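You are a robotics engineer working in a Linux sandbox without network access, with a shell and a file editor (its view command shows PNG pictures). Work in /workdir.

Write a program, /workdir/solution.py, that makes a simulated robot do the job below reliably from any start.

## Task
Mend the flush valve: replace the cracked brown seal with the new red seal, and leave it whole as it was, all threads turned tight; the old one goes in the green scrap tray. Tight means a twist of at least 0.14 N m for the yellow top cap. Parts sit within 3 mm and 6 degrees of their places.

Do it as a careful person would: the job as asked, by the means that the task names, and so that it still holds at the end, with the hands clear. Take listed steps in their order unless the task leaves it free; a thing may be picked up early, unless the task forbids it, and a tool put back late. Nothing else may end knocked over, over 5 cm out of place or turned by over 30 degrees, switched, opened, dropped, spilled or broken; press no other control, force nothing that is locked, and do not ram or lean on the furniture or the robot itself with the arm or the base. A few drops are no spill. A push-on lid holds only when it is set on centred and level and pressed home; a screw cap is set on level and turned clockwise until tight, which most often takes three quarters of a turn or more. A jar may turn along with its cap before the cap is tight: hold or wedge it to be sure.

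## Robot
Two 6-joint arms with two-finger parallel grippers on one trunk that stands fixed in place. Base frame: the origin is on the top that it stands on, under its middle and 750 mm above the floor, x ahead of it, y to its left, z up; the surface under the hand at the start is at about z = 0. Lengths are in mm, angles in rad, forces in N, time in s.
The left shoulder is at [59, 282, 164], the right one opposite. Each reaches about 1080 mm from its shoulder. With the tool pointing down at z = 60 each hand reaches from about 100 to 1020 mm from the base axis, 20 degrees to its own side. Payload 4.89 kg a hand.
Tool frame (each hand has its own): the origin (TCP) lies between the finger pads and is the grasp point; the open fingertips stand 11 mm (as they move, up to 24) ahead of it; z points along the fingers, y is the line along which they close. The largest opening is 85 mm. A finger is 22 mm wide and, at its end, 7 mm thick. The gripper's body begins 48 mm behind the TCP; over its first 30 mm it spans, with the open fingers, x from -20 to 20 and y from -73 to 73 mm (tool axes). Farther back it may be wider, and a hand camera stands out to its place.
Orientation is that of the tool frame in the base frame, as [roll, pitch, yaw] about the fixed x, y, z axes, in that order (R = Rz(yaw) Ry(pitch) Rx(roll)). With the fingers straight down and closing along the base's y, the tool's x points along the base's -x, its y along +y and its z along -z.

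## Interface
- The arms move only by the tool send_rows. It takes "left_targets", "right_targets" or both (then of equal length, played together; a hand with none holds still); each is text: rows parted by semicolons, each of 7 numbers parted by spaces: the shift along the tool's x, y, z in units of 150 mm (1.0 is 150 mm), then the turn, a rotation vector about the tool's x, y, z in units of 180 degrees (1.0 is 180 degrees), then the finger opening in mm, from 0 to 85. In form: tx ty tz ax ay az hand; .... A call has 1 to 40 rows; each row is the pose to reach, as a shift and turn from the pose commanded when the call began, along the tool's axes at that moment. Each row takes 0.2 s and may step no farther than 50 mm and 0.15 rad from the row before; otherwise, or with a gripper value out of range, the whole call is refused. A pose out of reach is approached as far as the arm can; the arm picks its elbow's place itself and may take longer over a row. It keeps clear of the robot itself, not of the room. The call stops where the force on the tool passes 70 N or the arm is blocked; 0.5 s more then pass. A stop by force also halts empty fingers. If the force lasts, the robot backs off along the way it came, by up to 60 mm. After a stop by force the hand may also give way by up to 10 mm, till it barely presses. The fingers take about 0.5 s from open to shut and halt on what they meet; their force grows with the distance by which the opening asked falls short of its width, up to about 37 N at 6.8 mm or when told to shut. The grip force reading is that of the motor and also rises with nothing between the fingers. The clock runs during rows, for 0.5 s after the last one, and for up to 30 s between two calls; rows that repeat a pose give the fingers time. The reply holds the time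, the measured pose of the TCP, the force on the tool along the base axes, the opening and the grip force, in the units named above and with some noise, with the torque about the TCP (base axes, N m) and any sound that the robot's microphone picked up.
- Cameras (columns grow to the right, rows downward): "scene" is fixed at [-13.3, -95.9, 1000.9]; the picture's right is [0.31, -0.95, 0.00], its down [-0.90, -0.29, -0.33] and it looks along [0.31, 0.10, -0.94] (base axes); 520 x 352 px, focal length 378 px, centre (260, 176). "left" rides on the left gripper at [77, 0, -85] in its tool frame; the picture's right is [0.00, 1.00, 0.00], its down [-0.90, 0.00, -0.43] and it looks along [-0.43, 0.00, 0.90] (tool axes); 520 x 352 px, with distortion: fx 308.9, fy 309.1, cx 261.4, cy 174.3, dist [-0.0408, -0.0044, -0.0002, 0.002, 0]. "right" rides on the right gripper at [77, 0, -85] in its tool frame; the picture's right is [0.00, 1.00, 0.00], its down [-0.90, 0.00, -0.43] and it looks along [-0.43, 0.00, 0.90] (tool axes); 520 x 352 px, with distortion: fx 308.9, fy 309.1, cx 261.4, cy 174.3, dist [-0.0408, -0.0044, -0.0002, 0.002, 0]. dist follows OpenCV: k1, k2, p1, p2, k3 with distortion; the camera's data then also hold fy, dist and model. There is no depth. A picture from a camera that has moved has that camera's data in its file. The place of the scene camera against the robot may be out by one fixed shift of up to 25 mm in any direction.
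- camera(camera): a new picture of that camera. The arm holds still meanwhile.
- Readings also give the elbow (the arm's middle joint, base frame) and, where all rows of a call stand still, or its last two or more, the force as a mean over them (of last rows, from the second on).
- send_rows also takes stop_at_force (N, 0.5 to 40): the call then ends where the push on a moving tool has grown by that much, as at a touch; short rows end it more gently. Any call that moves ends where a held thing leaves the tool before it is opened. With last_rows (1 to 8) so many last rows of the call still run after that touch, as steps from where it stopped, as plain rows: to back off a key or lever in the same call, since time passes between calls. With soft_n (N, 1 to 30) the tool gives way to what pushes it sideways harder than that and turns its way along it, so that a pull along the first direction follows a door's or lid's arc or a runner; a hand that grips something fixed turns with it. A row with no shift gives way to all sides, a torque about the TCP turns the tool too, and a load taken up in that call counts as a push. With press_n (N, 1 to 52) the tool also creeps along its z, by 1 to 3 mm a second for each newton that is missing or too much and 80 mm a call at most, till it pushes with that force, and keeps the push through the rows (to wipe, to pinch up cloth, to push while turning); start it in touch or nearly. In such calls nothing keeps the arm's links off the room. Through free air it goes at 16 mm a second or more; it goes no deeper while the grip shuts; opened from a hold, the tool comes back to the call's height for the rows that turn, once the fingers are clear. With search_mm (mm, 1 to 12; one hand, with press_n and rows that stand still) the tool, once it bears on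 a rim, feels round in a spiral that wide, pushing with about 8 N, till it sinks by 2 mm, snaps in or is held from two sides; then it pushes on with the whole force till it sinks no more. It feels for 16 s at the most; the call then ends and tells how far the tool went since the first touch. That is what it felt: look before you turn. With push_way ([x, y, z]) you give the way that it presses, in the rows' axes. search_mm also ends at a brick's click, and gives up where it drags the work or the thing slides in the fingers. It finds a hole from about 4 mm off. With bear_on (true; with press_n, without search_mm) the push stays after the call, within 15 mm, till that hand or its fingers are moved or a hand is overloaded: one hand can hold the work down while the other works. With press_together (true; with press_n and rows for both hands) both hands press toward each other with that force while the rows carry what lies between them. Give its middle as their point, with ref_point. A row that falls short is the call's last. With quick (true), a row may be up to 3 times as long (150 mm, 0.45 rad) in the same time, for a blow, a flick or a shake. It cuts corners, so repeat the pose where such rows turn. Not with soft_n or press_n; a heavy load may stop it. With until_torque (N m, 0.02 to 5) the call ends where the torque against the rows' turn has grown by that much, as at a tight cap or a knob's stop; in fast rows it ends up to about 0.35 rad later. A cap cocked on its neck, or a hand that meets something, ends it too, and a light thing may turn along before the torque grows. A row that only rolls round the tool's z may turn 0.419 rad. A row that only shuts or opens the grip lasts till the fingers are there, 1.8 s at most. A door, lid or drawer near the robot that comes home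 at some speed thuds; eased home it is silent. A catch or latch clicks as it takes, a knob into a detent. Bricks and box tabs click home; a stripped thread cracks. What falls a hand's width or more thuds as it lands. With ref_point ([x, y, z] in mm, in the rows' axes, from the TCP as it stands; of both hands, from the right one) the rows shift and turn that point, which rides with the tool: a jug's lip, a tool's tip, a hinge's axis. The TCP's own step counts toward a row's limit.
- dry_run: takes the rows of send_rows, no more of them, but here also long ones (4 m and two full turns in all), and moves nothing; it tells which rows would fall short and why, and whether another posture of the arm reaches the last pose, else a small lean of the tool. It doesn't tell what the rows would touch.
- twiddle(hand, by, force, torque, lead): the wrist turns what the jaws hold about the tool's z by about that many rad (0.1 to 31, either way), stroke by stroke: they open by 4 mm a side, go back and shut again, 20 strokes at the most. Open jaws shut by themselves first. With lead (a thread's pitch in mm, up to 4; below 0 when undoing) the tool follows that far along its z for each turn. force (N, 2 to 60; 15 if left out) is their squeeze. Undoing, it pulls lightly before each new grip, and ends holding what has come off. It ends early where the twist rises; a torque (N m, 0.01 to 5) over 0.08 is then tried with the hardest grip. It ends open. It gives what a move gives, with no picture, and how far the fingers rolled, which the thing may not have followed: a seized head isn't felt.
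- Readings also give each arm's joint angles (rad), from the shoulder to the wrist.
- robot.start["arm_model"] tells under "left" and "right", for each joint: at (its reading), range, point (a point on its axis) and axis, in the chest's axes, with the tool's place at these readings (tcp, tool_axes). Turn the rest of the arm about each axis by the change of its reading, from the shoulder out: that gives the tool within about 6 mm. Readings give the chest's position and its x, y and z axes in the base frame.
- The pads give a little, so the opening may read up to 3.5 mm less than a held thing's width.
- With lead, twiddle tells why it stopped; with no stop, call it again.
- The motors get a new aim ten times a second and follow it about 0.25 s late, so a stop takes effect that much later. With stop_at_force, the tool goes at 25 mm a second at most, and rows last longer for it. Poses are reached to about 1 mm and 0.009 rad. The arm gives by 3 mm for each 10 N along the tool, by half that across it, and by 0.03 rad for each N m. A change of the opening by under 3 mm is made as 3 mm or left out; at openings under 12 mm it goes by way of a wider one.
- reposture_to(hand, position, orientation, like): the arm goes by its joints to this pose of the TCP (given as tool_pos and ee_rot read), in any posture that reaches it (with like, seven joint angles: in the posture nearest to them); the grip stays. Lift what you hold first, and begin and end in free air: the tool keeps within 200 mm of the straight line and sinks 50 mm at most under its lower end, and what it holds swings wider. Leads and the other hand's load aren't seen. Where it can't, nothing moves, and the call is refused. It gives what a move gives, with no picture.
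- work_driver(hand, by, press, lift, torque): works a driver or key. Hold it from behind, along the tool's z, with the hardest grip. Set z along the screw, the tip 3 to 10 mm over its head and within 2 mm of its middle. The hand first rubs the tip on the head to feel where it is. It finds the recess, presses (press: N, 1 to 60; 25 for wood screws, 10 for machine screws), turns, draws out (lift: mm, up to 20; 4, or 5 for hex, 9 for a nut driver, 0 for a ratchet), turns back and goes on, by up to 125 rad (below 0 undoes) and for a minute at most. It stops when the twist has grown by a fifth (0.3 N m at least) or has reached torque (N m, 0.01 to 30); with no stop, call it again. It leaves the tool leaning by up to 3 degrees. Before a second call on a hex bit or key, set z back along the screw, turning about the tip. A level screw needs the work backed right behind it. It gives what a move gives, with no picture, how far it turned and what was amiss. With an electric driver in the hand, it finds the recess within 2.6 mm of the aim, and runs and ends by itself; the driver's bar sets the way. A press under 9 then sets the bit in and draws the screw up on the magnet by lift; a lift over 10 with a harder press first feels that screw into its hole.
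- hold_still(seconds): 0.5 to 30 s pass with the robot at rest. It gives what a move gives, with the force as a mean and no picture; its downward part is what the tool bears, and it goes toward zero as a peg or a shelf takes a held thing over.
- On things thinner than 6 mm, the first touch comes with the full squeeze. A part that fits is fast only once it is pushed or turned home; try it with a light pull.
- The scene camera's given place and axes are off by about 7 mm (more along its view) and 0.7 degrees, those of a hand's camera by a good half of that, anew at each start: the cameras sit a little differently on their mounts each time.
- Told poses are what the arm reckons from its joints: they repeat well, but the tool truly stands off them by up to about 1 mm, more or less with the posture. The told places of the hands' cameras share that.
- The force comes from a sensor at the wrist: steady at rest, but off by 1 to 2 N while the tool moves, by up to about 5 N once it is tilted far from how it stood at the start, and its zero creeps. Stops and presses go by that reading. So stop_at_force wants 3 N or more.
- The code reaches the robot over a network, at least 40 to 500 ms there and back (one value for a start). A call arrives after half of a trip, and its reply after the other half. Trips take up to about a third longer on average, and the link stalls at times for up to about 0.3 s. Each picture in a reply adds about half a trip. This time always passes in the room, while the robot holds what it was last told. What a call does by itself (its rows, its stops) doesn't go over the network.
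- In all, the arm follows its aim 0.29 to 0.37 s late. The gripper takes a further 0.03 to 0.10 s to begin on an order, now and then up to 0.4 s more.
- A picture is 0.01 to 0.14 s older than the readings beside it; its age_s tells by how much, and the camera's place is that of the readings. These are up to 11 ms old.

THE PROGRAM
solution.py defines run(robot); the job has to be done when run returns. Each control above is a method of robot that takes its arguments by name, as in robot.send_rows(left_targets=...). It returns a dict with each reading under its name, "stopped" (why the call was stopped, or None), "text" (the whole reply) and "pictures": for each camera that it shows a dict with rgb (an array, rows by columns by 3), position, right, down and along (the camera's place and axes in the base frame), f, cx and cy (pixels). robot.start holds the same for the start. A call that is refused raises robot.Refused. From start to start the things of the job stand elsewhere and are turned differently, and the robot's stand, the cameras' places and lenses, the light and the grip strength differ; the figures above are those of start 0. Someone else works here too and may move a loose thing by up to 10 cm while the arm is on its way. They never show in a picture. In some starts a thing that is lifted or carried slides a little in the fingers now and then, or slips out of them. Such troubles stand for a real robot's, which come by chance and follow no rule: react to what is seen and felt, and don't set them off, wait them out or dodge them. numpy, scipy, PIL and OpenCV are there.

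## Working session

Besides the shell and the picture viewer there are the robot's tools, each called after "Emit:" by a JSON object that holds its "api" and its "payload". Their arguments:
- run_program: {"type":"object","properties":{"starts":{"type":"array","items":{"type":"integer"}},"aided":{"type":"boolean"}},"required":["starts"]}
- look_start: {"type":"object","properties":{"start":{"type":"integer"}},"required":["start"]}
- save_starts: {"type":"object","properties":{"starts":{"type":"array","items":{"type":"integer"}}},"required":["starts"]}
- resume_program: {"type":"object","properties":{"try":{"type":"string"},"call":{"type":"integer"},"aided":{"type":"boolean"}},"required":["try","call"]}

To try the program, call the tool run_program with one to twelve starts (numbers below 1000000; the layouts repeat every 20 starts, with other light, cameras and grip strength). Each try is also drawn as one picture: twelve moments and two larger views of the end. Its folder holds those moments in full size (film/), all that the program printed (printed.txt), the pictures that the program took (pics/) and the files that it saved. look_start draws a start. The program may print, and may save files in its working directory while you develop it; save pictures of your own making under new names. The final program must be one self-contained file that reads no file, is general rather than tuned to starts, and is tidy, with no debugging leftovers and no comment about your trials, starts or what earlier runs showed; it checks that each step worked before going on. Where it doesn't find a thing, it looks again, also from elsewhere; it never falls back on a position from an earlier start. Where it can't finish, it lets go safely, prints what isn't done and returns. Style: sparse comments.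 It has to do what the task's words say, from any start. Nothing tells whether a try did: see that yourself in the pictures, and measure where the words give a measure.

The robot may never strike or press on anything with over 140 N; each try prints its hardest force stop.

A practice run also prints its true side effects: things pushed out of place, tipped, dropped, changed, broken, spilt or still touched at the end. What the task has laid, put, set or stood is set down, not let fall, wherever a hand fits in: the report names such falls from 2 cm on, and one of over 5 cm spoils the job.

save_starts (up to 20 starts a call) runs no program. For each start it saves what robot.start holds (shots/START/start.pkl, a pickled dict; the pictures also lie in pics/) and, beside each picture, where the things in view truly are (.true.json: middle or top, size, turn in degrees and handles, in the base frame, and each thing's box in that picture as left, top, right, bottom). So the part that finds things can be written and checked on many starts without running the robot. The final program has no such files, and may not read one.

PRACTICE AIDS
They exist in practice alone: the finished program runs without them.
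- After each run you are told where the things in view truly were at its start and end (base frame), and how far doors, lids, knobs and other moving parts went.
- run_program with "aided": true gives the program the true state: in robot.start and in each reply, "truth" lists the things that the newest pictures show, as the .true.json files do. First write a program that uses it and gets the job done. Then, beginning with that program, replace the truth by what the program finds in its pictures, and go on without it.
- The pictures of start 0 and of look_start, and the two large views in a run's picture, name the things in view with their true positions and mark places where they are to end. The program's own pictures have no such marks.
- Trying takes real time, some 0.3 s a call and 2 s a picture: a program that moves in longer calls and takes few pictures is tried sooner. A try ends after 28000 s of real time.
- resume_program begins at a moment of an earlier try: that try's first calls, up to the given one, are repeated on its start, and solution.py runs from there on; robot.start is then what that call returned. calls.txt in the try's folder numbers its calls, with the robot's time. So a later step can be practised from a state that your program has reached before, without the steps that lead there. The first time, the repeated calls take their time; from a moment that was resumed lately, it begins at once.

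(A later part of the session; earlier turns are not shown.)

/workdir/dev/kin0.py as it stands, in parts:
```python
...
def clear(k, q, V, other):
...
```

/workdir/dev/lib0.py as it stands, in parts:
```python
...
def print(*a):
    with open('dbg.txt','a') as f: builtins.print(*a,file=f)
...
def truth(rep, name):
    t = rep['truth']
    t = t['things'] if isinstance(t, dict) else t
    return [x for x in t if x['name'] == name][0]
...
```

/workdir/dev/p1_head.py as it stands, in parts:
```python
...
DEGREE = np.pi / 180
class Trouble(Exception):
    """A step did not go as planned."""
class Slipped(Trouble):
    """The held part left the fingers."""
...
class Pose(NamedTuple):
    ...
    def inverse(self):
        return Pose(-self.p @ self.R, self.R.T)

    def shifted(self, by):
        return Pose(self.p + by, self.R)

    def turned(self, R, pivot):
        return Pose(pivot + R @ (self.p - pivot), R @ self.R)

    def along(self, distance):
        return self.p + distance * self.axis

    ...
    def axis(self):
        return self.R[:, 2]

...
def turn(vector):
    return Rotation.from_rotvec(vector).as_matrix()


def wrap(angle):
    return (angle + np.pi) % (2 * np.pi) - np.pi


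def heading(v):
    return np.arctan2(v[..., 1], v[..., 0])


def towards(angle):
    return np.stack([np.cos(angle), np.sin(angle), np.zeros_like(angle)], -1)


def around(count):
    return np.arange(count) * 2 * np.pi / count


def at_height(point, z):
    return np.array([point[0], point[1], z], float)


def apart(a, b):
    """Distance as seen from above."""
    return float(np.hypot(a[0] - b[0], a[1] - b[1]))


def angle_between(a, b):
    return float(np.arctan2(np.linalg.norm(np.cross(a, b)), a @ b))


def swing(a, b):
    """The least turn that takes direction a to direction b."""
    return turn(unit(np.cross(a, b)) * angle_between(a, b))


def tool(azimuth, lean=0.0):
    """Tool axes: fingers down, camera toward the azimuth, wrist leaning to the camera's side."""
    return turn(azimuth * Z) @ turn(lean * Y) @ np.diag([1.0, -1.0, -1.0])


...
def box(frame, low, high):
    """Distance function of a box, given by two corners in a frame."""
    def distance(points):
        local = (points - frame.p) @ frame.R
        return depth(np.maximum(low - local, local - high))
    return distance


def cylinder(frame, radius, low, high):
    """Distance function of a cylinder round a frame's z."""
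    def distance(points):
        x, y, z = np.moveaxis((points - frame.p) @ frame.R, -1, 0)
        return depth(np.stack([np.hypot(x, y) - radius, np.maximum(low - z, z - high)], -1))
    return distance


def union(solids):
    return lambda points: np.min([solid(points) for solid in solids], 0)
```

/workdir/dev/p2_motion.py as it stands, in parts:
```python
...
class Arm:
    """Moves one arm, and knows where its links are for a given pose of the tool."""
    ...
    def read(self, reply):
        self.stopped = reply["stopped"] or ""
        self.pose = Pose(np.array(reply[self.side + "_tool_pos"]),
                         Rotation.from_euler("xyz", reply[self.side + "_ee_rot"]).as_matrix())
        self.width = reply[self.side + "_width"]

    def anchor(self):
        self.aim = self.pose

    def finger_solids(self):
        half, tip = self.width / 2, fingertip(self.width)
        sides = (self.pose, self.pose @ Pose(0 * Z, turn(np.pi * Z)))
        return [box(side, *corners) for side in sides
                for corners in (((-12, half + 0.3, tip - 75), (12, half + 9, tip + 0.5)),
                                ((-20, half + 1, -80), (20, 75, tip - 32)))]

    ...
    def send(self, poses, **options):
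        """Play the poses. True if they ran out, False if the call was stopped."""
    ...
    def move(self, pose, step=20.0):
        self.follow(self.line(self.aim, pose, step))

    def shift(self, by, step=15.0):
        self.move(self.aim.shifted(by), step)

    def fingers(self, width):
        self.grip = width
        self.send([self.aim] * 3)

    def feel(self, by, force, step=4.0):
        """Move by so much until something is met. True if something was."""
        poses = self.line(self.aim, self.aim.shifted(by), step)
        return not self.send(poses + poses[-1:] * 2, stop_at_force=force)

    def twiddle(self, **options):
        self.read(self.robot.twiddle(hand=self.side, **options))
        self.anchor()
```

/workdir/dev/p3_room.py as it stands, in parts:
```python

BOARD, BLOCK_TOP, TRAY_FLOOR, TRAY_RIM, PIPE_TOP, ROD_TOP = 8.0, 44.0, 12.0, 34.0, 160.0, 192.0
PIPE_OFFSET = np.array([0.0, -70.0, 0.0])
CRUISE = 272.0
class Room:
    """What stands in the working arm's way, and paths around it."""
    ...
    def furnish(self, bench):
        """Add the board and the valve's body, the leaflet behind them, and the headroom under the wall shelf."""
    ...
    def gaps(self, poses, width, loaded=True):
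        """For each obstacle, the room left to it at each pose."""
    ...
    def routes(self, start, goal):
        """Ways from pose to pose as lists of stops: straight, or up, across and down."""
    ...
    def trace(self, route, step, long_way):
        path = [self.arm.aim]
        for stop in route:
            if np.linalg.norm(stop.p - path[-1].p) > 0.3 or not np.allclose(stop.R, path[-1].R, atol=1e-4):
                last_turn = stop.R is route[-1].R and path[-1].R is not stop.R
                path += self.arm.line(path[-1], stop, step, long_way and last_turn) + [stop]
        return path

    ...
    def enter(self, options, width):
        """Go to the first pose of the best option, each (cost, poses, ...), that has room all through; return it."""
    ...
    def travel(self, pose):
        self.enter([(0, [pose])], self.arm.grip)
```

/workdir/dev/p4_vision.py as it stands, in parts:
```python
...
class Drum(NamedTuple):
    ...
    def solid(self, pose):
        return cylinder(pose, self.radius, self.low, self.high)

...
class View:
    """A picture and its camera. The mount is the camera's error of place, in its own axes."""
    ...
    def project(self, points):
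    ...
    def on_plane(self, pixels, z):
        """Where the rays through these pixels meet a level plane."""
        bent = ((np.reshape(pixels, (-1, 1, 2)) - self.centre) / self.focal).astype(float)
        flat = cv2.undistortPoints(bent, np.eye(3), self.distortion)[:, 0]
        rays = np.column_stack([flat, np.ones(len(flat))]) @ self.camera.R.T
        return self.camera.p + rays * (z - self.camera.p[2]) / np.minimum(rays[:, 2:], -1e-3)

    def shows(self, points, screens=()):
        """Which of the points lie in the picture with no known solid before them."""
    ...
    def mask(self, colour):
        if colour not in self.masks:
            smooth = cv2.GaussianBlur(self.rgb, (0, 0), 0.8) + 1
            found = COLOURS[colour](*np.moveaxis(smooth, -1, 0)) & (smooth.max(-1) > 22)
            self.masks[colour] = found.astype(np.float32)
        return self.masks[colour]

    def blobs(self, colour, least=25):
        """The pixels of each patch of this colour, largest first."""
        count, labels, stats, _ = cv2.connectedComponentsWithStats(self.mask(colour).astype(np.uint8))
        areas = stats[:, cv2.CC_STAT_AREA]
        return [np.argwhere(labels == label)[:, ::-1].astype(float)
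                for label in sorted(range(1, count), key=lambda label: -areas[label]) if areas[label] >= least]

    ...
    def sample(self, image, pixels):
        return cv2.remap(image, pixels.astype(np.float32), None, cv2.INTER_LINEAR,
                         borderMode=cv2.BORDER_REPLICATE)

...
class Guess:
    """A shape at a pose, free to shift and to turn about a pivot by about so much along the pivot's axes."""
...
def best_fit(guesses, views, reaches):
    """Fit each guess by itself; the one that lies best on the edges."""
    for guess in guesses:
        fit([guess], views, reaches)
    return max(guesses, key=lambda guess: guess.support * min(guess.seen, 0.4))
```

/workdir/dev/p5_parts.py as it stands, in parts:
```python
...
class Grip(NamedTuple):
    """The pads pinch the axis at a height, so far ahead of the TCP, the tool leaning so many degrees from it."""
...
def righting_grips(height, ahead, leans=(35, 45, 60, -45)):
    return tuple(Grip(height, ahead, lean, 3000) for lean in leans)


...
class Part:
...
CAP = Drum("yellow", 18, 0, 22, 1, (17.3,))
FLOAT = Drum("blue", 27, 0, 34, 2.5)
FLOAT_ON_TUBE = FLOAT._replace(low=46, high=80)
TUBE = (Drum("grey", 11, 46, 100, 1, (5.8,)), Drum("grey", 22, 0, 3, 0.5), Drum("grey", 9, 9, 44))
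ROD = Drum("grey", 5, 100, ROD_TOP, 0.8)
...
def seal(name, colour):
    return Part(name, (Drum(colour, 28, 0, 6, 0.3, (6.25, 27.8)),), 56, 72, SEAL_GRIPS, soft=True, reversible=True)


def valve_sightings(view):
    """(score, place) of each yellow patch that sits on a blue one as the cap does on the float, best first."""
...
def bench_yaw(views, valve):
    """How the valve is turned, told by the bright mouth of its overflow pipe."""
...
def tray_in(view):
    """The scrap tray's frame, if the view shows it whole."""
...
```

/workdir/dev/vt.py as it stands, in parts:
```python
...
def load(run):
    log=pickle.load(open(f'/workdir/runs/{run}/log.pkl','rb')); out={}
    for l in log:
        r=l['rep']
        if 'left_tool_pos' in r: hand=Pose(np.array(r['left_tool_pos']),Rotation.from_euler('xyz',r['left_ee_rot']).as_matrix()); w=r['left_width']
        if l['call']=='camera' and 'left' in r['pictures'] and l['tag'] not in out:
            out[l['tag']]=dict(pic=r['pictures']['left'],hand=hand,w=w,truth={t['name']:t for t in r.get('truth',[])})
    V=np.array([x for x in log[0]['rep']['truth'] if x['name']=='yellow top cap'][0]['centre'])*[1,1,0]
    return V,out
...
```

```bash
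cd /workdir/dev; sed -i 's/34.0, 160.0, 192.0/34.0, 161.0, 192.0/' p3_room.py; cat > p6_job.py <<'E'


# ---------------------------------------------------------------- the job

PITCH, TWIST = 3.0, 0.25
FIRST_STROKE = 4.6
HOVER = 45.0
ATTEMPTS = 8
MOUNT_SPREAD = np.array([2.5, 2.5, 5.0, 0.005, 0.005, 0.005])
PECKS = np.concatenate([[0 * Z], 1.8 * towards(around(6)), 3.3 * towards(around(10) + 0.3)])
ATTITUDES = [UPRIGHT] + [turn(yaw * Z) @ turn(tilt * DEGREE * Y)
                         for tilt, count in ((35, 6), (85, 12)) for yaw in around(count)]


class Job:
    def __init__(self, robot):
        self.robot = robot
        self.arm = self.room = self.bench = self.tray = self.held = self.hold = None
        self.mount = np.zeros(6)
        self.tight = False
        self.cap = Part("yellow cap", (CAP,), 36, 179,
                        (Grip(11, 13, 0), *righting_grips(11, 15), *righting_grips(11, 15, (125, 135, -135))))
        self.lift = Part("lift tube", (FLOAT_ON_TUBE, *TUBE), 22, 78,
                         (Grip(93, 15, 12), Grip(94, 13, 0, 400), *righting_grips(92, 19)))
        self.old, self.new = seal("brown seal", "brown"), seal("red seal", "red")

    def steps(self):
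        cap, lift, old, new = self.cap, self.lift, self.old, self.new
        return [("find the valve, the new seal and the tray", self.get_bearings),
                ("take off the cap", lambda: self.bring(cap, self.set_aside, self.stands_aside)),
                ("take off the lift tube and float", lambda: self.bring(lift, self.set_aside, self.stands_aside)),
                ("put the old seal in the scrap tray", lambda: self.bring(old, self.scrap, self.in_tray)),
                ("fit the new seal", lambda: self.bring(new, self.slide_on, self.seated)),
                ("refit the lift tube and float", lambda: self.bring(lift, self.slide_on, self.seated)),
                ("screw the cap on tight", lambda: self.bring(cap, self.screw_on, self.screwed_tight)),
                ("see that the old seal is still in the tray", lambda: self.bring(old, self.scrap, self.in_tray))]

    def bring(self, part, place, arrived):
        """Pick and place a part until a fresh look shows that it has arrived."""
        for attempt in range(ATTEMPTS + 1):
            try:
                if self.held:
                    self.set_aside(self.held)
                self.locate(part)
                if arrived(part):
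                    return
                if attempt < ATTEMPTS:
                    self.pick(part)
                    place(part)
            except (Trouble, self.robot.Refused) as trouble:
                print(f"{part.name}: {trouble}")
                self.back_off()
        raise Trouble(f"the {part.name} could not be put in its place")

    def back_off(self):
        """After a mishap: forget a part that is gone, and take the hand out of what it was doing."""
        arm = self.arm
        arm.wait(1.5)
        if self.held and arm.width < self.held.width - 8:
            self.held, self.room.load = None, self.room.load[:0]
        try:
            if self.held:
                foot = (arm.pose @ self.hold).p
                arm.shift(max(12, ROD_TOP + 8 - foot[2] if apart(foot, self.bench.p) < 8 else 0) * Z)
            elif self.room.gaps([arm.pose], arm.width)[3:].min() < 12:
                arm.fingers(min(max(arm.width + 16, 54), 85))
                arm.shift(-min(HOVER, max(300 - arm.pose.p[2], 1)) * arm.pose.axis)
        except Trouble as trouble:
            print(f"backing off: {trouble}")

    def finish(self):
        """Set down what is held, and take the hand clear of the work."""
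        if self.held:
            try:
                self.set_aside(self.held)
            except Trouble:
                self.back_off()
        if self.held:
            self.arm.feel(-300 * Z, 5)
            self.release(self.held, self.arm.pose @ self.hold)
        self.room.travel(rest_pose(self.arm))

    # ------------------------------------------------------------ looking

    def look(self):
        picture = self.robot.camera(camera=self.arm.side)["pictures"][self.arm.side]
        return View(picture, self.mount, self.arm.finger_solids())

    def sight(self, point, heights=(130, 170, 210, 250), unlike=None):
        """Look at a point from above, by a clear line of sight; from a side unlike a given view's."""
        options, now = [], heading(self.arm.aim.R[:, 1]) + np.pi / 2
        ring = point + 20 * towards(around(6))
        screens = [solid for solid in self.room.screens() if solid(point) > 3]
        for azimuth in around(12):
            if unlike and abs(wrap(azimuth - heading(unlike.camera.p - point))) < 1.2:
                continue
            for height in heights:
                for aside in (0, 60):
                    place = at_height(point + aside * towards(azimuth), min(point[2] + height, 295))
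                    rays = np.linspace(place + 77 * towards(azimuth) + 85 * Z, ring, 40)[:-2]
                    hidden = (union(screens)(rays).min(0) < 0).mean() if screens else 0
                    cost = height + 3 * aside + 30 * abs(wrap(azimuth - now)) + 600 * hidden
                    options.append((cost, [Pose(place, tool(azimuth))]))
        self.room.enter(options, self.arm.grip)
        return self.look()

    def get_bearings(self):
        arms = [Arm(self.robot, side) for side in ("left", "right")]
        for arm in arms:
            arm.shift(min(340 - arm.aim.p[0], 0) * X, 25)
            arm.move(Pose(at_height(arm.aim.p, CRUISE), tool(np.pi)))
        pictures = [*self.robot.start["pictures"].values(), self.robot.camera(camera="scene")["pictures"]["scene"]]
        sightings = [sighting for picture in pictures for sighting in valve_sightings(View(picture))]
        hints = [place for score, place in sorted(sightings, key=lambda s: -s[0]) if score > 0.2]
        if hints and hints[0][1] < -30:
            arms.reverse()
        for self.arm, idle in (arms, arms[::-1]):
            idle.move(rest_pose(idle), 25)
            self.room = Room(self.arm, idle)
            if any(self.calibrate(place) for place in self.valve_candidates(hints[:3])):
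                break
        else:
            raise Trouble("the valve was not found")
        for part in (self.old, self.lift, self.cap):
            self.settle(part, Pose(at_height(self.bench.p, part.seat)))
        self.find_tray()
        self.seek(self.new)
        if self.new.pose.p[2] > BOARD + 8:
            self.room.solids["pedestal"] = cylinder(self.new.pose, 15, -20, -1)

    def valve_candidates(self, hints):
        """Where the hand camera sees the valve, looking first at the hints and then all over the arm's side."""
        sweep = [np.array([300.0, self.arm.sign * y, 0]) for y in (100, 300, -80, 480)]
        for spot in (*hints, *sweep):
            for azimuth in (np.pi, 0.5 * self.arm.sign):
                try:
                    self.room.travel(Pose(np.array([np.clip(spot[0], 170, 380), spot[1], CRUISE]), tool(azimuth)))
                except Blocked:
                    continue
                yield from (place for score, place in valve_sightings(self.look()) if score > 0.4)

    def calibrate(self, valve):
        """Look at the valve from all round, which tells both its place and the hand camera's true mount."""
        views, cap = [], valve + 190 * Z
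        for azimuth, spread, lean, distance in ((90, 30, 0, 45), (180, 30, 0, 100), (180, 30, 0, 42),
                                                (270, 30, 0, 45), (60, 150, 28, 60)):
            axes = [(abs(off), tool((azimuth + off) * DEGREE, lean * DEGREE)) for off in range(-spread, spread + 1, 15)]
            try:
                self.room.enter([(cost, [Pose(cap - distance * R[:, 2], R)]) for cost, R in axes], 85)
                views.append(self.look())
            except Blocked:
                continue
        guesses = [Guess((CAP,), Pose(valve + 179 * Z), (10, 10, 0.3)),
                   Guess((FLOAT,), Pose(valve + 124 * Z), (10, 10, 0.3))]
        mount = fit(guesses, views, (40, 25, 15, 8, 4, 3, 2, 2), MOUNT_SPREAD)
        if len(views) < 3 or min(guess.support for guess in guesses) < 0.45:
            return False
        valve = at_height(guesses[0].pose.p, 0)
        self.mount, self.bench = mount, Pose(valve, turn(bench_yaw(views, valve) * Z))
        self.room.furnish(self.bench)
        return True

    def survey(self, near):
        """Views of the board and what surrounds it, beginning near a point."""
        spots = [self.bench.p + self.bench.R @ (x, y, BOARD)
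                 for x, y in ((40, -150), (40, 150), (110, 0), (-40, 0), (20, -330), (20, 330))]
        for spot in (at_height(near, BOARD), *sorted(spots, key=lambda spot: apart(spot, near))):
            view = None
            for _ in range(2):
                try:
                    view = self.sight(spot, (250, 280), view)
                except Blocked:
                    break
                yield view

    def find_tray(self):
        views = self.survey(self.tray.p if self.tray else self.bench.p + self.bench.R @ (0, 150, 0))
        self.tray = tray_in(self.look()) or next(filter(None, map(tray_in, views)), None)
        if self.tray is None:
            raise Trouble("the scrap tray was not found")
        outside = box(self.tray, (-61, -56, 0), (61, 56, TRAY_RIM))
        inside = box(self.tray, (-54, -49, TRAY_FLOOR), (54, 49, 200))
        self.room.solids["tray"] = lambda points: np.maximum(outside(points), -inside(points))

    def settle(self, part, pose):
        """Take it that the part rests at this pose."""
        if part.reversible and pose.axis[2] < 0:
            pose = pose.turned(turn(np.pi * pose.R[:, 0]), pose.along(part.middle))
        if pose.tilt < 5 * DEGREE:
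            pose = Pose(pose.along(part.middle) - part.middle * Z)
        part.pose = pose
        self.room.solids[part.name] = part.solid()

    def spot(self, part, view, pose):
        """The part's exact pose, if the view shows it resting about as in this pose."""
        loose = 0.0 if pose.tilt < 5 * DEGREE else 0.05
        rise = 4.0 if part is self.cap and self.on_rod(pose) else 0.5
        screens = self.room.screens(part.name)
        guesses = [Guess(part.shape, pose, (6, 6, rise), (loose,) * 3, screens=screens) for _ in range(2)]
        fit(guesses[:1], [view], (5, 3, 2))
        best = max(guesses[0], best_fit(guesses[1:], [view], (16, 8, 4, 3, 2)), key=lambda guess: guess.support)
        return best.pose if best.support > 0.55 and best.seen > 0.2 else None

    def locate(self, part):
        """Find the part afresh: where it was left, else on the rod, else anywhere."""
        nests = [part.pose, Pose(at_height(self.bench.p, part.seat))]
        for nest in nests[:1] if self.on_rod(part.pose) else nests:
            middle = nest.along(part.middle)
            view = self.sight(middle, (60, 90, 130, 170) if self.on_rod(nest) else (130, 170, 210, 250))
            pose = self.spot(part, view, nest)
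            if pose:
                if self.on_rod(pose):
                    self.sight_rod(part, view)
                return self.settle(part, pose)
        self.seek(part)

    def sight_rod(self, part, view):
        """The valve's body has some play in its block, so its rod is measured anew whenever it shows."""
        guess = Guess((ROD,), Pose(self.bench.p), (2, 2, 0.3), screens=self.room.screens("rod"))
        fit([guess], [view], (6, 4, 2, 2))
        if guess.support > 0.6 and part is not self.cap:
            self.bench = Pose(at_height(guess.pose.p, 0), self.bench.R)

    def seek(self, part):
        """Search for a part that may lie anywhere and anyhow."""
        self.room.solids.pop(part.name, None)
        screens = self.room.screens()

        def attitudes(middle):
            return [Guess(part.shape, Pose(middle - part.middle * R[:, 2], R), (15, 15, 15), (0.3,) * 3,
                          screens=screens) for R in ATTITUDES]

        for view in self.survey(part.pose.p if part.pose else self.bench.p - 150 * self.bench.R[:, 1]):
            for pixels in view.blobs(part.shape[0].colour, 120)[:4]:
                middle = view.on_plane(pixels.mean(0), BOARD + 18)
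                if apart(middle[0], self.bench.p) > 600 or not view.shows(middle, [self.room.solids["leaflet"]])[0]:
                    continue
                rough = best_fit(attitudes(middle[0]), [view], (16, 10, 5, 3))
                if rough.support < 0.45:
                    continue
                middle = rough.pose.along(part.middle)
                try:
                    first = self.sight(middle)
                    views = [first, self.sight(middle, unlike=first)]
                except Blocked:
                    continue
                fine = best_fit([rough, *attitudes(middle)], views, (24, 14, 8, 4, 3, 2))
                if fine.support > 0.5:
                    return self.settle(part, fine.pose)
        raise Trouble(f"the {part.name} was not found")

    def check_hold(self):
        """Measure how the part sits in the fingers. True if it has slid."""
        part, arm = self.held, self.arm
        if arm.width < part.width - 8:
            raise Slipped("it is no longer in the fingers")
        shape = part.shape
        if part.soft:
            shape = (shape[0]._replace(squash=(1, arm.width / part.width, 1)),)
        view, expected = self.look(), arm.pose @ self.hold
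        pads = Pose(arm.pose.along(14), arm.pose.R)
        screens = self.room.screens()
        guess = Guess(shape, expected, (1, 0.7, 1), (0.02, 0.04, 0.02), pads, screens)
        fit([guess], [view], (5, 4, 3, 2))
        if guess.support < 0.68:
            slides = [expected.turned(turn(angle * DEGREE * pads.R[:, 1]), pads.p).shifted(pads.R @ (x, 0, z))
                      for angle in range(-30, 31, 10) for x in (-5, 0, 5) for z in (-4, 1, 6)]
            slid = best_fit([Guess(shape, pose, (3, 1, 3), (0.03, 0.1, 0.03), pads, screens) for pose in slides],
                            [view], (12, 6, 4, 3, 2))
            if slid.support > guess.support + 0.08:
                guess = slid
        if guess.support > 0.4:
            self.take(part, guess.pose)
        return np.linalg.norm(guess.pose.p - expected.p) > 3 or angle_between(guess.pose.axis, expected.axis) > 0.06

    # ------------------------------------------------------------ what counts as done

    def on_rod(self, pose):
        return apart(pose.p, self.bench.p) < 6 and pose.p[2] > 60 and pose.tilt < 15 * DEGREE

    def stands_aside(self, part):
        return part.pose.tilt < 5 * DEGREE and part.pose.p[2] < TRAY_FLOOR + 4

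    def in_tray(self, part):
        if self.on_rod(part.pose):
            return False
        self.find_tray()
        x, y, z = (self.tray.inverse() @ part.pose).p
        return abs(x) < 45 and abs(y) < 40 and z < TRAY_FLOOR + 6

    def seated(self, part):
        return self.on_rod(part.pose) and abs(part.pose.p[2] - part.seat) < 2

    def screwed_tight(self, part):
        return self.seated(part) and self.tight

    # ------------------------------------------------------------ picking

    def take(self, part, pose):
        self.held, self.hold = part, self.arm.pose.inverse() @ pose
        self.room.solids.pop(part.name, None)
        skin = self.hold.p + part.skin() @ self.hold.R.T
        self.room.load = np.column_stack([skin, np.full(len(skin), 1.5)])
        part.pose = Pose(pose.p)

    def hand_cost(self, hand):
        """Prefer a hand that points down, closes level and need not turn far."""
        spin = wrap(heading(hand.R[:, 1]) - heading(self.arm.aim.R[:, 1]))
        return 20 * abs(spin) + 5000 * hand.R[2, 1] ** 2 + 3000 * max(np.pi - hand.tilt - 0.9, 0)

    def pick(self, part):
        arm, opening, on_rod = self.arm, part.width + 18, self.on_rod(part.pose)
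        screwed = on_rod and part is self.cap
        rise = max(ROD_TOP + 8 - part.pose.p[2], 15) if on_rod else 30
        frame = Pose(part.pose.p, turn(heading(part.pose.axis) * Z) @ turn(part.pose.tilt * Y))
        options = []
        for grip in part.grips[:1] if screwed else part.grips:
            for spin in around(24):
                hand = frame @ Pose(0 * Z, turn(spin * Z)) @ grip.pose()
                if hand.axis[2] < -0.3:
                    poses = [hand.shifted(-HOVER * hand.axis), hand, hand.shifted(rise * Z)]
                    options.append((grip.cost + self.hand_cost(hand), poses, grip))
        arm.grip = opening
        _, (_, hand, _), grip = self.room.enter(options, opening)

        seen = self.spot(part, self.look(), part.pose)
        if seen is None or apart(seen.p, part.pose.p) > 8:
            raise Trouble("it is not where it was")
        if apart(seen.p, part.pose.p) > 1.5:
            hand = hand.shifted(seen.p - part.pose.p)
            arm.move(hand.shifted(-HOVER * hand.axis))
        if arm.feel(HOVER * hand.axis, 8) and np.linalg.norm(arm.pose.p - hand.p) > 3:
            raise Trouble("the fingers met something on their way")
        if screwed:
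            return self.unscrew(grip)
        arm.fingers(0)
        if abs(arm.width - part.width) > 6:
            raise Trouble("the fingers missed it")
        self.take(part, hand @ grip.pose().inverse())
        arm.shift(rise * Z)
        self.check_hold()

    def unscrew(self, grip):
        arm, self.tight = self.arm, False
        for _ in range(8):
            arm.twiddle(by=-25, force=30, lead=-PITCH)
            if arm.width < self.cap.width - 8:
                raise Trouble("the fingers missed it")
            if arm.width < self.cap.width + 3:
                arm.grip = 0
                if self.cap_is_free():
                    self.take(self.cap, arm.pose @ grip.pose().inverse())
                    self.check_hold()
                    return
                arm.fingers(self.cap.width + 18)
            arm.grip = self.cap.width + 18
            arm.move(Pose(at_height(self.bench.p, arm.pose.p[2]), tool(heading(arm.pose.R[:, 0]))))
        raise Trouble("it does not come off")

    def cap_is_free(self):
        """Raise the cap by stages. The valve is light, so if it still hangs by the thread, let it down again."""
        seat = at_height(self.bench.p, self.lift.seat)
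        for rise in (0, 5, 10):
            self.arm.shift(rise * Z)
            screens = [CAP.solid(self.arm.pose @ self.cap.grips[0].pose().inverse())]
            guess = Guess((FLOAT_ON_TUBE,), Pose(seat), (1.5, 1.5, 8), screens=screens)
            fit([guess], [self.look()], (16, 8, 4, 3, 2))
            raised = guess.pose.p[2] - seat[2]
            if raised > 2.5:
                self.arm.feel(-(raised + 3) * Z, 4, 1.5)
                return False
        return True

    # ------------------------------------------------------------ placing

    def carry(self, targets, rise, least=0.0, stroke=0.0):
        """Bring the held part over the best of the targets, each (cost, pose), making up for any slide.

        The hand must have room down to `least` above the target, and for a clockwise stroke there.
        """
        for _ in range(4):
            options = []
            for cost, target in targets:
                now = self.arm.aim @ self.hold
                nearest = swing(now.axis, target.axis) @ now.R
                for spin in around(24):
                    spot = Pose(target.p, turn(spin * target.axis) @ nearest)
                    hand = spot @ self.hold.inverse()
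                    low = hand.shifted(least * Z)
                    turns = [low.turned(turn(-angle * Z), spot.p) for angle in np.arange(0, stroke, 0.4) + 0.4]
                    poses = [hand.shifted(rise * Z), low, *(turns or [low.shifted(-HOVER * hand.axis)])]
                    if hand.axis[2] < -0.3:
                        options.append((cost + self.hand_cost(hand), poses, spot))
            spot = self.room.enter(options, self.held.width + 16)[2]
            if not self.check_hold():
                return spot
        raise Trouble("it keeps sliding in the fingers")

    def align(self, spot):
        """Move the held part to a pose, by the difference to where it was last seen."""
        self.arm.move(spot @ self.hold.inverse() @ self.arm.pose.inverse() @ self.arm.aim, 10)

    def release(self, part, pose):
        self.arm.fingers(part.width + 16)
        self.held, self.room.load = None, self.room.load[:0]
        self.settle(part, pose)
        self.arm.shift(-HOVER * self.arm.aim.axis)

    def lower(self, part, spot):
        """Let the part down on what lies under it, and let go."""
        arm = self.arm
        self.align(spot.shifted(((arm.pose @ self.hold).p - spot.p)[2] * Z))
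        arm.feel(-((arm.pose @ self.hold).p[2] - spot.p[2] - 10) * Z, 6)
        if (arm.pose @ self.hold).p[2] - spot.p[2] > 14:
            self.room.solids[f"thing at {spot.p.round()}"] = cylinder(Pose(spot.p), 20, 0, 25)
            raise Trouble("something lies where it was to go")
        if not arm.feel(-16 * Z, 4, 1.5):
            raise Trouble("nothing is there to bear it")
        arm.shift(1.5 * Z)
        self.release(part, spot)

    def set_aside(self, part):
        """Stand the part on a free place of the board. A seal goes on the cap, so that its rim stays free."""
        targets = []
        if part is self.new and self.stands_aside(self.cap):
            targets.append((0, Pose(self.cap.pose.p + self.cap.top * Z)))
        crowd = union(self.room.screens("leaflet"))
        for y in range(-220, 221, 40):
            place = self.bench.p + self.bench.R @ (115, y, BOARD)
            if crowd(place + 12 * Z) > 55:
                cost = 2000 * (part is self.new) + abs(y - (45 if part is self.cap else -70))
                targets.append((cost, Pose(place)))
                if part is self.cap and (self.arm.pose @ self.hold).axis[2] < -0.5:
                    targets += [(cost, Pose(place + CAP.radius * Z, R)) for R in ATTITUDES[7::3]]
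        self.lower(part, self.carry(sorted(targets, key=lambda target: target[0])[:8], 30, 9))

    def scrap(self, part):
        for _ in range(3):
            spot = self.carry([(0, Pose(self.tray.p + TRAY_FLOOR * Z))], 45, 10)
            view, floor = self.look(), spot.p + 36 * towards(around(24))
            shown = view.shows(floor, [union([drum.solid(self.arm.pose @ self.hold) for drum in part.shape])])
            if view.sample(view.mask("green"), view.project(floor)[None])[0][shown].mean() > 0.9:
                return self.lower(part, spot)
            self.find_tray()
        raise Trouble("the tray is not where it was")

    def slide_on(self, part):
        """Thread the part on the rod, feeling round for it if need be, and slide it down to its seat."""
        arm, seat = self.arm, at_height(self.bench.p, part.seat)
        spot = self.carry([(0, Pose(seat))], ROD_TOP + 7 - part.seat)
        for peck in PECKS:
            self.align(Pose(at_height(seat + peck, ROD_TOP + 4), spot.R))
            arm.feel(-16 * Z, 4, 1.5)
            if (arm.pose @ self.hold).p[2] < ROD_TOP - 6:
                break
            arm.shift(8 * Z)
            self.check_hold()
        else:
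            raise Trouble("it does not go on the rod")
        for force in (6, 8, 12):
            if not arm.feel((part.seat + 6 - (arm.pose @ self.hold).p[2]) * Z, force):
                break
        arm.feel(-11 * Z, 6, 1.5)
        if (arm.pose @ self.hold).p[2] > part.seat + 2.5:
            raise Trouble("it sticks on the rod")
        arm.shift(1.5 * Z)
        self.release(part, Pose(seat))

    def screw_on(self, cap):
        arm, tip = self.arm, at_height(self.bench.p, ROD_TOP)
        if angle_between(self.hold.axis, -Z) > 20 * DEGREE:
            return self.set_aside(cap)
        spot = self.carry([(0, Pose(tip))], 10, stroke=FIRST_STROKE)
        for peck in PECKS[:7]:
            self.align(Pose(tip + peck + 4 * Z, spot.R))
            if not arm.feel(-12 * Z, 4, 1.5):
                raise Trouble("the rod is not under it")
            if self.thread_takes():
                break
            arm.shift(10 * Z)
            self.check_hold()
        else:
            raise Trouble("its thread does not take")
        height = (arm.pose @ self.hold).p[2]
        arm.fingers(cap.width + 18)
        self.held, self.room.load = None, self.room.load[:0]
        self.settle(cap, Pose(at_height(tip, cap.seat)))
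        for _ in range(4):
            arm.move(Pose(at_height(tip, height), tool(heading(arm.pose.R[:, 0]))) @ Pose(-24 * Z))
            arm.twiddle(by=25, force=30, lead=PITCH, torque=TWIST)
            self.tight, height = "rose to the torque" in arm.stopped, arm.pose.p[2] - 24
            if self.tight:
                break
        arm.shift(HOVER * Z)

    def thread_takes(self):
        """Give the cap its first turn under a light push. If it is not drawn down, turn it back."""
        arm = self.arm

        def stroke(angle):
            pivot = (arm.aim @ self.hold).p
            poses = [arm.aim.turned(turn(part * Z), pivot) for part in np.linspace(0, angle, 36)[1:]]
            arm.send(poses + poses[-1:] * 3, press_n=4, until_torque=TWIST)

        arm.send([arm.aim] * 5, press_n=4)
        before = arm.pose
        stroke(-FIRST_STROKE)
        if before.p[2] - arm.pose.p[2] > PITCH * FIRST_STROKE / (4 * np.pi):
            return True
        stroke((heading(before.R[:, 0]) - heading(arm.pose.R[:, 0]) + 0.1) % (2 * np.pi))
        return False


def rest_pose(arm):
    return Pose(np.array([335.0, arm.sign * 400.0, CRUISE]), tool(np.pi))


def run(robot):
    job = Job(robot)
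    steps = job.steps()
    try:
        while steps:
            steps[0][1]()
            steps.pop(0)
        print("The valve has its new seal and is tight; the old seal is in the scrap tray.")
    except (Trouble, robot.Refused) as trouble:
        print(f"Stopped: {trouble}. Not done: {'; '.join(name for name, _ in steps)}.")
    try:
        if job.room:
            job.finish()
    except (Trouble, robot.Refused) as trouble:
        print(f"The hand could not be taken back: {trouble}.")
E
python3 - <<'E'
s=open('/workdir/dev/p2_motion.py').read()
s=s.replace('''    def twiddle(self''','''    def wait(self, seconds):
        self.read(self.robot.hold_still(seconds=seconds))
        self.anchor()

    def twiddle(self''')
open('/workdir/dev/p2_motion.py','w').write(s)
E
cat > spy.py <<'E'


import pickle as _pickle, time as _time, traceback as _tb
NAMES = {'yellow cap': ('yellow top cap', 11), 'lift tube': ('grey lift tube', 50), 'brown seal': ('cracked brown seal', 3), 'red seal': ('new red seal', 3), 'float': ('blue float', 17)}
class Spy:
    def __init__(s, robot):
        s.r = robot; s.log = []; s.tag = []; s.t = 0; s.truth = {}
        s.start = robot.start; s.Refused = robot.Refused
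        s.log.append(dict(call='start', tag='', rep=robot.start))
    def __getattr__(s, name):
        def call(**kw):
            rep = getattr(s.r, name)(**kw)
            s.t = rep.get('time_s') or s.t
            if name == 'camera': s.truth = {t['name']: t for t in rep.get('truth', [])}
            s.log.append(dict(call=name, tag='/'.join(s.tag[-2:]), kw={k: v for k, v in kw.items() if 'targets' not in k}, rep=rep, mount=JOB.mount))
            if name != 'dry_run' and rep.get('stopped') and 'as was asked' not in rep['stopped']: dbg('STOP', name, rep['stopped'][:90], rep[JOB.arm.side + '_tool_pos'] if JOB.arm else '')
            if name == 'dry_run' and 'fall short' in rep['text']: dbg('DRY', rep['text'][:150])
            if name != 'dry_run' and 'sound' in rep.get('text', ''): dbg('SOUND', [l for l in rep['text'].split('\n') if 'sound' in l])
            return rep
        return call
def dbg(*a):
    def f(x):
        if isinstance(x, np.ndarray): return str(np.round(x, 1).tolist()).replace(' ', '')
        return round(float(x), 2) if isinstance(x, (float, np.floating)) else x
    with open('dbg.txt', 'a') as fh: print(f'{len(SPY.log) - 1}@{SPY.t:.0f}', *map(f, a), file=fh)
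def _err(part, pose):
    n, h = NAMES[part.name]; t = SPY.truth.get(n)
    return ('err', pose.along(h) - t['centre'], 'tilt', round(pose.tilt / DEGREE), t['tilt']) if t else ('at', pose.p, round(pose.tilt / DEGREE))
_fit = fit; LAST = []
def fit(guesses, *a, **k):
    r = _fit(guesses, *a, **k); LAST.extend(guesses); return r
def _sup(): 
    r = (round(max([g.support for g in LAST] or [0]), 2), len(LAST)); LAST.clear(); return r
def _wrap(name, after=None):
    orig = getattr(Job, name)
    def w(self, *a, **k):
        SPY.tag.append(name + ('.' + a[0].name[:3] if a and isinstance(a[0], Part) else ''))
        if after: LAST.clear()
        try:
            r = orig(self, *a, **k)
            if after: after(self, r, *a)
            return r
        except Trouble as e:
            if not hasattr(e, 'seen'): e.seen = 1; dbg('TROUBLE', '/'.join(SPY.tag), e, self.arm.pose.p if self.arm else '')
            raise
        finally: SPY.tag.pop()
    setattr(Job, name, w)
_wrap('spot', lambda j, r, part, *a: dbg('spot', part.name, *(_err(part, r) if r else ['NONE']), _sup()))
_wrap('seek', lambda j, r, part: dbg('seek', part.name, *_err(part, part.pose), _sup()))
_wrap('check_hold', lambda j, r: dbg('hold', j.held.name, 'SLID' * bool(r), *_err(j.held, j.arm.pose @ j.hold), 'in', j.hold.along(j.held.grips[0].height), round(np.degrees(np.arctan2(j.hold.axis[0], -j.hold.axis[2]))), 'w', j.arm.width, 'az', round(np.degrees(heading(j.arm.pose.R[:, 1]) + np.pi / 2)), _sup()))
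_wrap('calibrate', lambda j, r, v: dbg('calib', r, j.mount[:3], j.bench.p if r else v, _sup()))
_wrap('sight_rod', lambda j, r, *a: dbg('rod', j.bench.p, _sup()))
_wrap('cap_is_free', lambda j, r: dbg('free', r, np.array([g.pose.p[2] - 78 for g in LAST]), _sup()))
_wrap('thread_takes', lambda j, r: dbg('takes', r, np.array([l['rep'][j.arm.side + '_tool_pos'][2] for l in SPY.log[-4:] if l['call'] == 'send_rows'])))
_wrap('find_tray', lambda j, r: dbg('tray', j.tray.p - j.bench.p))
for _n in 'pick locate set_aside scrap slide_on screw_on back_off carry lower finish get_bearings unscrew'.split(): _wrap(_n)
_init = Job.__init__
def _newinit(self, robot):
    global JOB
    JOB = self; _init(self, robot)
Job.__init__ = _newinit
_run = run
def run(robot):
    global SPY
    SPY = Spy(robot); t = _time.process_time()
    try: _run(SPY); dbg('END cpu', _time.process_time() - t)
    except Exception: dbg('CRASH', _tb.format_exc()[-700:])
    finally: _pickle.dump(SPY.log, open('log.pkl', 'wb'))
E
cat > mk.sh <<'E'
#!/bin/bash
cd /workdir/dev; cat p1_head.py p2_motion.py p3_room.py p4_vision.py p5_parts.py p6_job.py "$@" > ../solution.py; python3 -m pyflakes ../solution.py 2>&1 | grep -v "No module" | head; python3 -c "import runpy; runpy.run_path('../solution.py')"
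E
chmod +x mk.sh; ./mk.sh spy.py
```

```text
(no output)
```

Emit:
{"api": "run_program", "payload": {"starts": [7], "aided": true}}

```text
start 7: the program ran to its end; ended at 721 s after 222 calls; force stops 0; side effects: none; picture: runs/011_start7/film.png
truly, at the start (base frame, mm): new red seal middle [275.0, -95.0, 25.0], turned -90.0 degrees; grey lift tube middle [305.0, 95.0, 128.0], turned -90.0 degrees; blue float middle [305.0, 95.0, 141.0], turned -90.0 degrees; yellow top cap middle [305.0, 95.0, 190.0], turned -90.0 degrees; cracked brown seal middle [305.0, 95.0, 75.0], turned -90.0 degrees; valve scrap top [290.0, 260.0, 12.0], turned -90.0 degrees; small orange t-shirt middle [579.0, -496.0, 36.0], its own corners (two of the hem, then the upper outer ends) [[665.0, -482.0, 6.0], [587.0, -500.0, 5.0], [531.0, -397.0, 5.0], [636.0, -570.0, 5.0]], the middle of its top edge [489.0, -468.0, 6.0], 21% lying open; pale blue wash basin middle [580.0, -487.0, 50.0], turned -90.0 degrees; flush valve body middle [305.0, 76.0, 103.0], turned -90.0 degrees; green scrap tray middle [290.0, 260.0, 21.0], turned -90.0 degrees; valve repair board middle [335.0, 85.0, 31.0], turned -90.0 degrees; flush valve leaflet middle [603.0, 52.0, 133.0], turned -86.0 degrees
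truly, at the end (base frame, mm): new red seal middle [305.0, 94.0, 75.0], turned -93.0 degrees; grey lift tube middle [306.0, 94.0, 128.0], turned -90.0 degrees; blue float middle [306.0, 94.0, 141.0], turned -90.0 degrees; yellow top cap middle [305.0, 94.0, 190.0], turned -11.0 degrees; cracked brown seal middle [288.0, 258.0, 15.0], turned -150.0 degrees; valve scrap top [290.0, 260.0, 12.0], turned -90.0 degrees; green scrap tray middle [290.0, 260.0, 21.0], turned -90.0 degrees; small orange t-shirt middle [579.0, -496.0, 36.0], its own corners (two of the hem, then the upper outer ends) [[665.0, -482.0, 6.0], [587.0, -500.0, 5.0], [531.0, -397.0, 5.0], [636.0, -570.0, 5.0]], the middle of its top edge [489.0, -468.0, 6.0], 21% lying open; pale blue wash basin middle [580.0, -487.0, 50.0], turned -90.0 degrees; flush valve body middle [305.0, 75.0, 103.0], turned -90.0 degrees; valve repair board middle [334.0, 85.0, 31.0], turned -90.0 degrees
lift tube: there is no clear way for the arm
yellow cap: it is not where it was
The valve has its new seal and is tight; the old seal is in the scrap tray.
```

```bash
cd /workdir; cat runs/011_start7/dbg.txt runs/011_start7/printed.txt
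```

```text
24@48 calib True [2.1,-0.6,0.5] [305.0,94.9,0.0] (np.float64(0.82), 2)
28@53 tray [-16.7,163.2,0.0]
37@71 seek red seal err [-0.3,-0.3,1.7] tilt 0 0 (np.float64(1.0), 39)
40@80 spot yellow cap err [0.7,-0.4,-1.6] tilt 0 0 (np.float64(0.92), 2)
40@80 rod [305.0,94.9,0.0] (np.float64(0.0), 1)
43@84 spot yellow cap err [0.6,-0.5,-1.5] tilt 0 0 (np.float64(0.93), 2)
47@205 STOP twiddle it has come off its thread and is still held [304.8, 95.4, 218.3]
53@211 free True [0.2,1.3,0.8] (np.float64(0.81), 3)
54@211 hold yellow cap  err [-0.4,-0.4,0.1] tilt 2 0 in [-0.3,0.4,12.8] 2 w 36.0 az -60 (np.float64(0.75), 1)
57@219 hold yellow cap  err [0.5,-0.4,1.0] tilt 0 2 in [0.2,0.1,12.2] 1 w 36.0 az -60 (np.float64(0.68), 1)
66@237 spot yellow cap err [-0.4,0.1,-0.4] tilt 0 0 (np.float64(0.97), 2)
69@243 spot lift tube err [-0.1,0.5,0.5] tilt 0 0 (np.float64(0.87), 2)
69@243 rod [304.2,95.7,0.0] (np.float64(0.79), 1)
72@247 spot lift tube err [-0.1,0.4,0.3] tilt 0 0 (np.float64(0.88), 2)
76@257 hold lift tube  err [0.3,0.3,0.8] tilt 0 0 in [-1.0,0.1,15.5] -12 w 22.1 az -60 (np.float64(0.66), 64)
76@257 TROUBLE set_aside.lif/carry there is no clear way for the arm [306.6,92.0,307.8]
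81@299 hold lift tube  err [-0.4,0.4,0.4] tilt 0 0 in [-1.2,0.1,15.8] -12 w 22.1 az -60 (np.float64(0.67), 64)
90@326 spot lift tube err [-0.5,1.0,-0.1] tilt 0 0 (np.float64(0.9), 2)
93@331 spot brown seal err [0.2,0.4,-0.1] tilt 0 0 (np.float64(0.97), 2)
93@331 rod [304.3,95.5,0.0] (np.float64(0.83), 1)
96@342 spot brown seal err [0.1,0.5,-0.1] tilt 0 0 (np.float64(0.72), 2)
100@352 hold brown seal  err [-0.5,1.0,0.5] tilt 0 0 in [0.6,-0.1,12.5] -32 w 52.4 az 135 (np.float64(0.66), 64)
103@364 hold brown seal  err [0.3,0.5,0.6] tilt 0 0 in [1.1,0.6,12.6] -32 w 52.4 az 75 (np.float64(0.61), 64)
113@388 spot brown seal err [0.1,-0.4,0.1] tilt 0 0 (np.float64(0.96), 2)
114@388 tray [-14.1,160.0,0.0]
117@397 spot red seal err [-0.2,-0.6,1.2] tilt 0 0 (np.float64(0.99), 2)
120@404 spot red seal err [-0.6,0.7,0.7] tilt 0 0 (np.float64(0.78), 2)
124@413 hold red seal SLID err [0.1,0.5,0.9] tilt 6 5 in [0.9,0.0,13.8] -32 w 52.4 az 135 (np.float64(0.83), 1)
127@420 hold red seal  err [-1.7,0.4,1.2] tilt 1 0 in [1.5,-0.3,12.9] -32 w 52.4 az 135 (np.float64(0.82), 1)
131@426 hold red seal  err [-1.8,1.0,1.5] tilt 0 0 in [1.6,0.1,12.9] -32 w 52.4 az 135 (np.float64(0.78), 1)
135@432 hold red seal  err [-1.4,0.9,1.1] tilt 0 1 in [1.9,-0.2,12.7] -32 w 52.4 az 135 (np.float64(0.77), 1)
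139@438 hold red seal  err [-1.8,0.8,1.2] tilt 0 1 in [1.9,-0.7,12.8] -32 w 52.4 az 135 (np.float64(0.78), 1)
149@464 spot red seal err [0.7,-0.6,-0.3] tilt 0 0 (np.float64(0.99), 2)
149@464 rod [304.1,95.1,0.0] (np.float64(0.69), 1)
152@470 spot lift tube err [0.1,0.1,0.0] tilt 0 0 (np.float64(0.85), 2)
155@475 spot lift tube err [0.3,0.7,0.4] tilt 0 0 (np.float64(0.84), 2)
159@484 hold lift tube  err [-0.3,0.7,1.8] tilt 1 0 in [1.2,-0.0,12.9] -11 w 22.1 az 120 (np.float64(0.63), 64)
162@501 hold lift tube  err [0.1,0.5,1.3] tilt 1 1 in [0.2,0.4,13.7] -12 w 22.1 az 120 (np.float64(0.68), 64)
172@536 spot lift tube err [-0.5,-0.4,-0.0] tilt 0 0 (np.float64(0.83), 2)
172@536 rod [303.8,95.2,0.0] (np.float64(0.94), 1)
175@542 spot yellow cap err [0.4,0.0,-0.7] tilt 0 0 (np.float64(0.97), 2)
178@547 spot yellow cap NONE (np.float64(0.0), 2)
178@547 TROUBLE pick.yel it is not where it was [419.1,156.1,76.1]
182@554 spot yellow cap NONE (np.float64(0.0), 2)
185@560 spot yellow cap NONE (np.float64(0.0), 2)
194@576 seek yellow cap err [-0.3,-0.7,-0.7] tilt 0 0 (np.float64(0.91), 39)
197@582 spot yellow cap err [-0.7,-0.5,-1.1] tilt 0 0 (np.float64(0.89), 2)
201@591 hold yellow cap  err [-0.1,-0.2,0.1] tilt 2 0 in [-0.0,0.5,11.4] -2 w 35.7 az 15 (np.float64(0.72), 1)
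205@608 hold yellow cap  err [-0.7,0.2,0.1] tilt 0 2 in [-0.1,0.1,12.5] -2 w 35.7 az -60 (np.float64(0.73), 1)
209@624 takes True [218.9,210.8,210.8,208.8]
212@703 STOP twiddle the twist at the wrist rose to the torque asked for [304.6, 94.6, 202.3]
216@708 spot yellow cap err [0.8,-0.7,-1.9] tilt 0 0 (np.float64(0.96), 2)
216@708 rod [303.8,95.2,0.0] (np.float64(0.0), 1)
219@715 spot brown seal err [-0.2,-0.9,-0.2] tilt 0 0 (np.float64(0.94), 2)
220@715 tray [-10.3,162.4,0.0]
222@720 END cpu 130.79
lift tube: there is no clear way for the arm
yellow cap: it is not where it was
The valve has its new seal and is tight; the old seal is in the scrap tray.
```

```bash
cd /workdir/dev; cat > replay.py <<'E'
import pickle,sys,os,time
import numpy as np
np.set_printoptions(linewidth=200,suppress=True,precision=2)
def source(): return ''.join(open('/workdir/dev/'+f).read() for f in 'p1_head.py p2_motion.py p3_room.py p4_vision.py p5_parts.py p6_job.py'.split())
class Stop(BaseException): pass
class Replay:
    class Refused(Exception): pass
    def __init__(s,run,upto):
        s.log=pickle.load(open(f'/workdir/runs/{run}/log.pkl','rb')); s.start=s.log[0]['rep']; s.i=0; s.upto=upto
    def __getattr__(s,name):
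        def call(**kw):
            if name=='dry_run':
                if s.log[s.i+1]['call']!='dry_run': return dict(text='')
            else:
                while s.log[s.i+1]['call']=='dry_run': s.i+=1
            if s.i>=s.upto: raise Stop
            s.i+=1; assert s.log[s.i]['call']==name,(s.i,name,s.log[s.i]['call'])
            return s.log[s.i]['rep']
        return call
def replay(G,run,upto):
    r=Replay(run,upto); job=G['Job'](r)
    try:
        for n,f in job.steps(): f()
    except Stop: pass
    return job
E
cat > t6.py <<'E'
from replay import *
exec(source())
log=pickle.load(open('../runs/011_start7/log.pkl','rb'))
for i in (175,178): print(i,[t['centre'] for t in log[i]['rep']['truth'] if t['name']=='yellow top cap'])
job=replay(globals(),'011_start7',76)
room=job.room; arm=job.arm
goal=Pose(job.bench.p+[115,-60,38],swing((arm.aim@job.hold).axis,Z)@(arm.aim@job.hold).R)@job.hold.inverse()
names=['spare','self','robot']+list(room.solids)
print(dict(zip(names,room.gaps([arm.aim],22)[:,0].round())))
need=np.minimum(np.minimum(room.gaps([arm.aim], 22), room.gaps([goal], 22))[:, 0] - 2, 6)
for r in list(room.routes(arm.aim,goal))[-9:]:
    t=time.time(); g=room.gaps(room.trace(r,5.,False),22).min(-1); print([s.p.round() for s in r[:3]],[(n,round(x,1)) for n,x,y in zip(names,g,need) if x<y],round(time.time()-t,2))
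E
python3 t6.py | sed 's/np.float64//g;s/array//g'
```

```text
175 [[419.0, 155.0, 19.0]]
178 [[402.0, 90.0, 19.0]]
lift tube: there is no clear way for the arm
{'spare': (62.0), 'self': (274.0), 'robot': (192.0), 'table': (198.0), 'board': (190.0), 'block': (154.0), 'guides': (140.0), 'body': (128.0), 'rod': (6.0), 'pipe': (51.0), 'leaflet': (240.0), 'wall': (321.0), 'shelf': (40.0), 'brown seal': (120.0), 'tray': (184.0), 'red seal': (221.0), 'pedestal': (235.0), 'yellow cap': (192.0)}
[([305.,  93., 308.]), ([363.,  62., 305.]), ([421.,  32., 305.])] [('rod', (3.8)), ('shelf', (-7.6))] 0.14
[([305.,  93., 308.]), ([293.,  62., 305.]), ([421.,  32., 305.])] [('rod', (2.6)), ('shelf', (-7.6))] 0.14
[([305.,  93., 308.]), ([421.,  32., 308.]), ([421.,  32., 146.])] [('shelf', (-10.3))] 0.1
[([305.,  93., 308.]), ([354.,  67., 308.]), ([421.,  32., 308.])] [('shelf', (-10.3))] 0.11
[([305.,  93., 308.]), ([373.,  58., 308.]), ([421.,  32., 308.])] [('shelf', (-10.3))] 0.09
[([305.,  93., 308.]), ([453.,  62., 308.]), ([421.,  32., 308.])] [('shelf', (-12.1))] 0.12
[([305.,  93., 308.]), ([453.,  62., 308.]), ([421.,  32., 308.])] [('shelf', (-12.0))] 0.11
[([305.,  93., 308.]), ([363.,  62., 308.]), ([421.,  32., 308.])] [('shelf', (-10.2))] 0.09
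[([305.,  93., 308.]), ([293.,  62., 308.]), ([421.,  32., 308.])] [('rod', (4.1)), ('shelf', (-10.2))] 0.1
```

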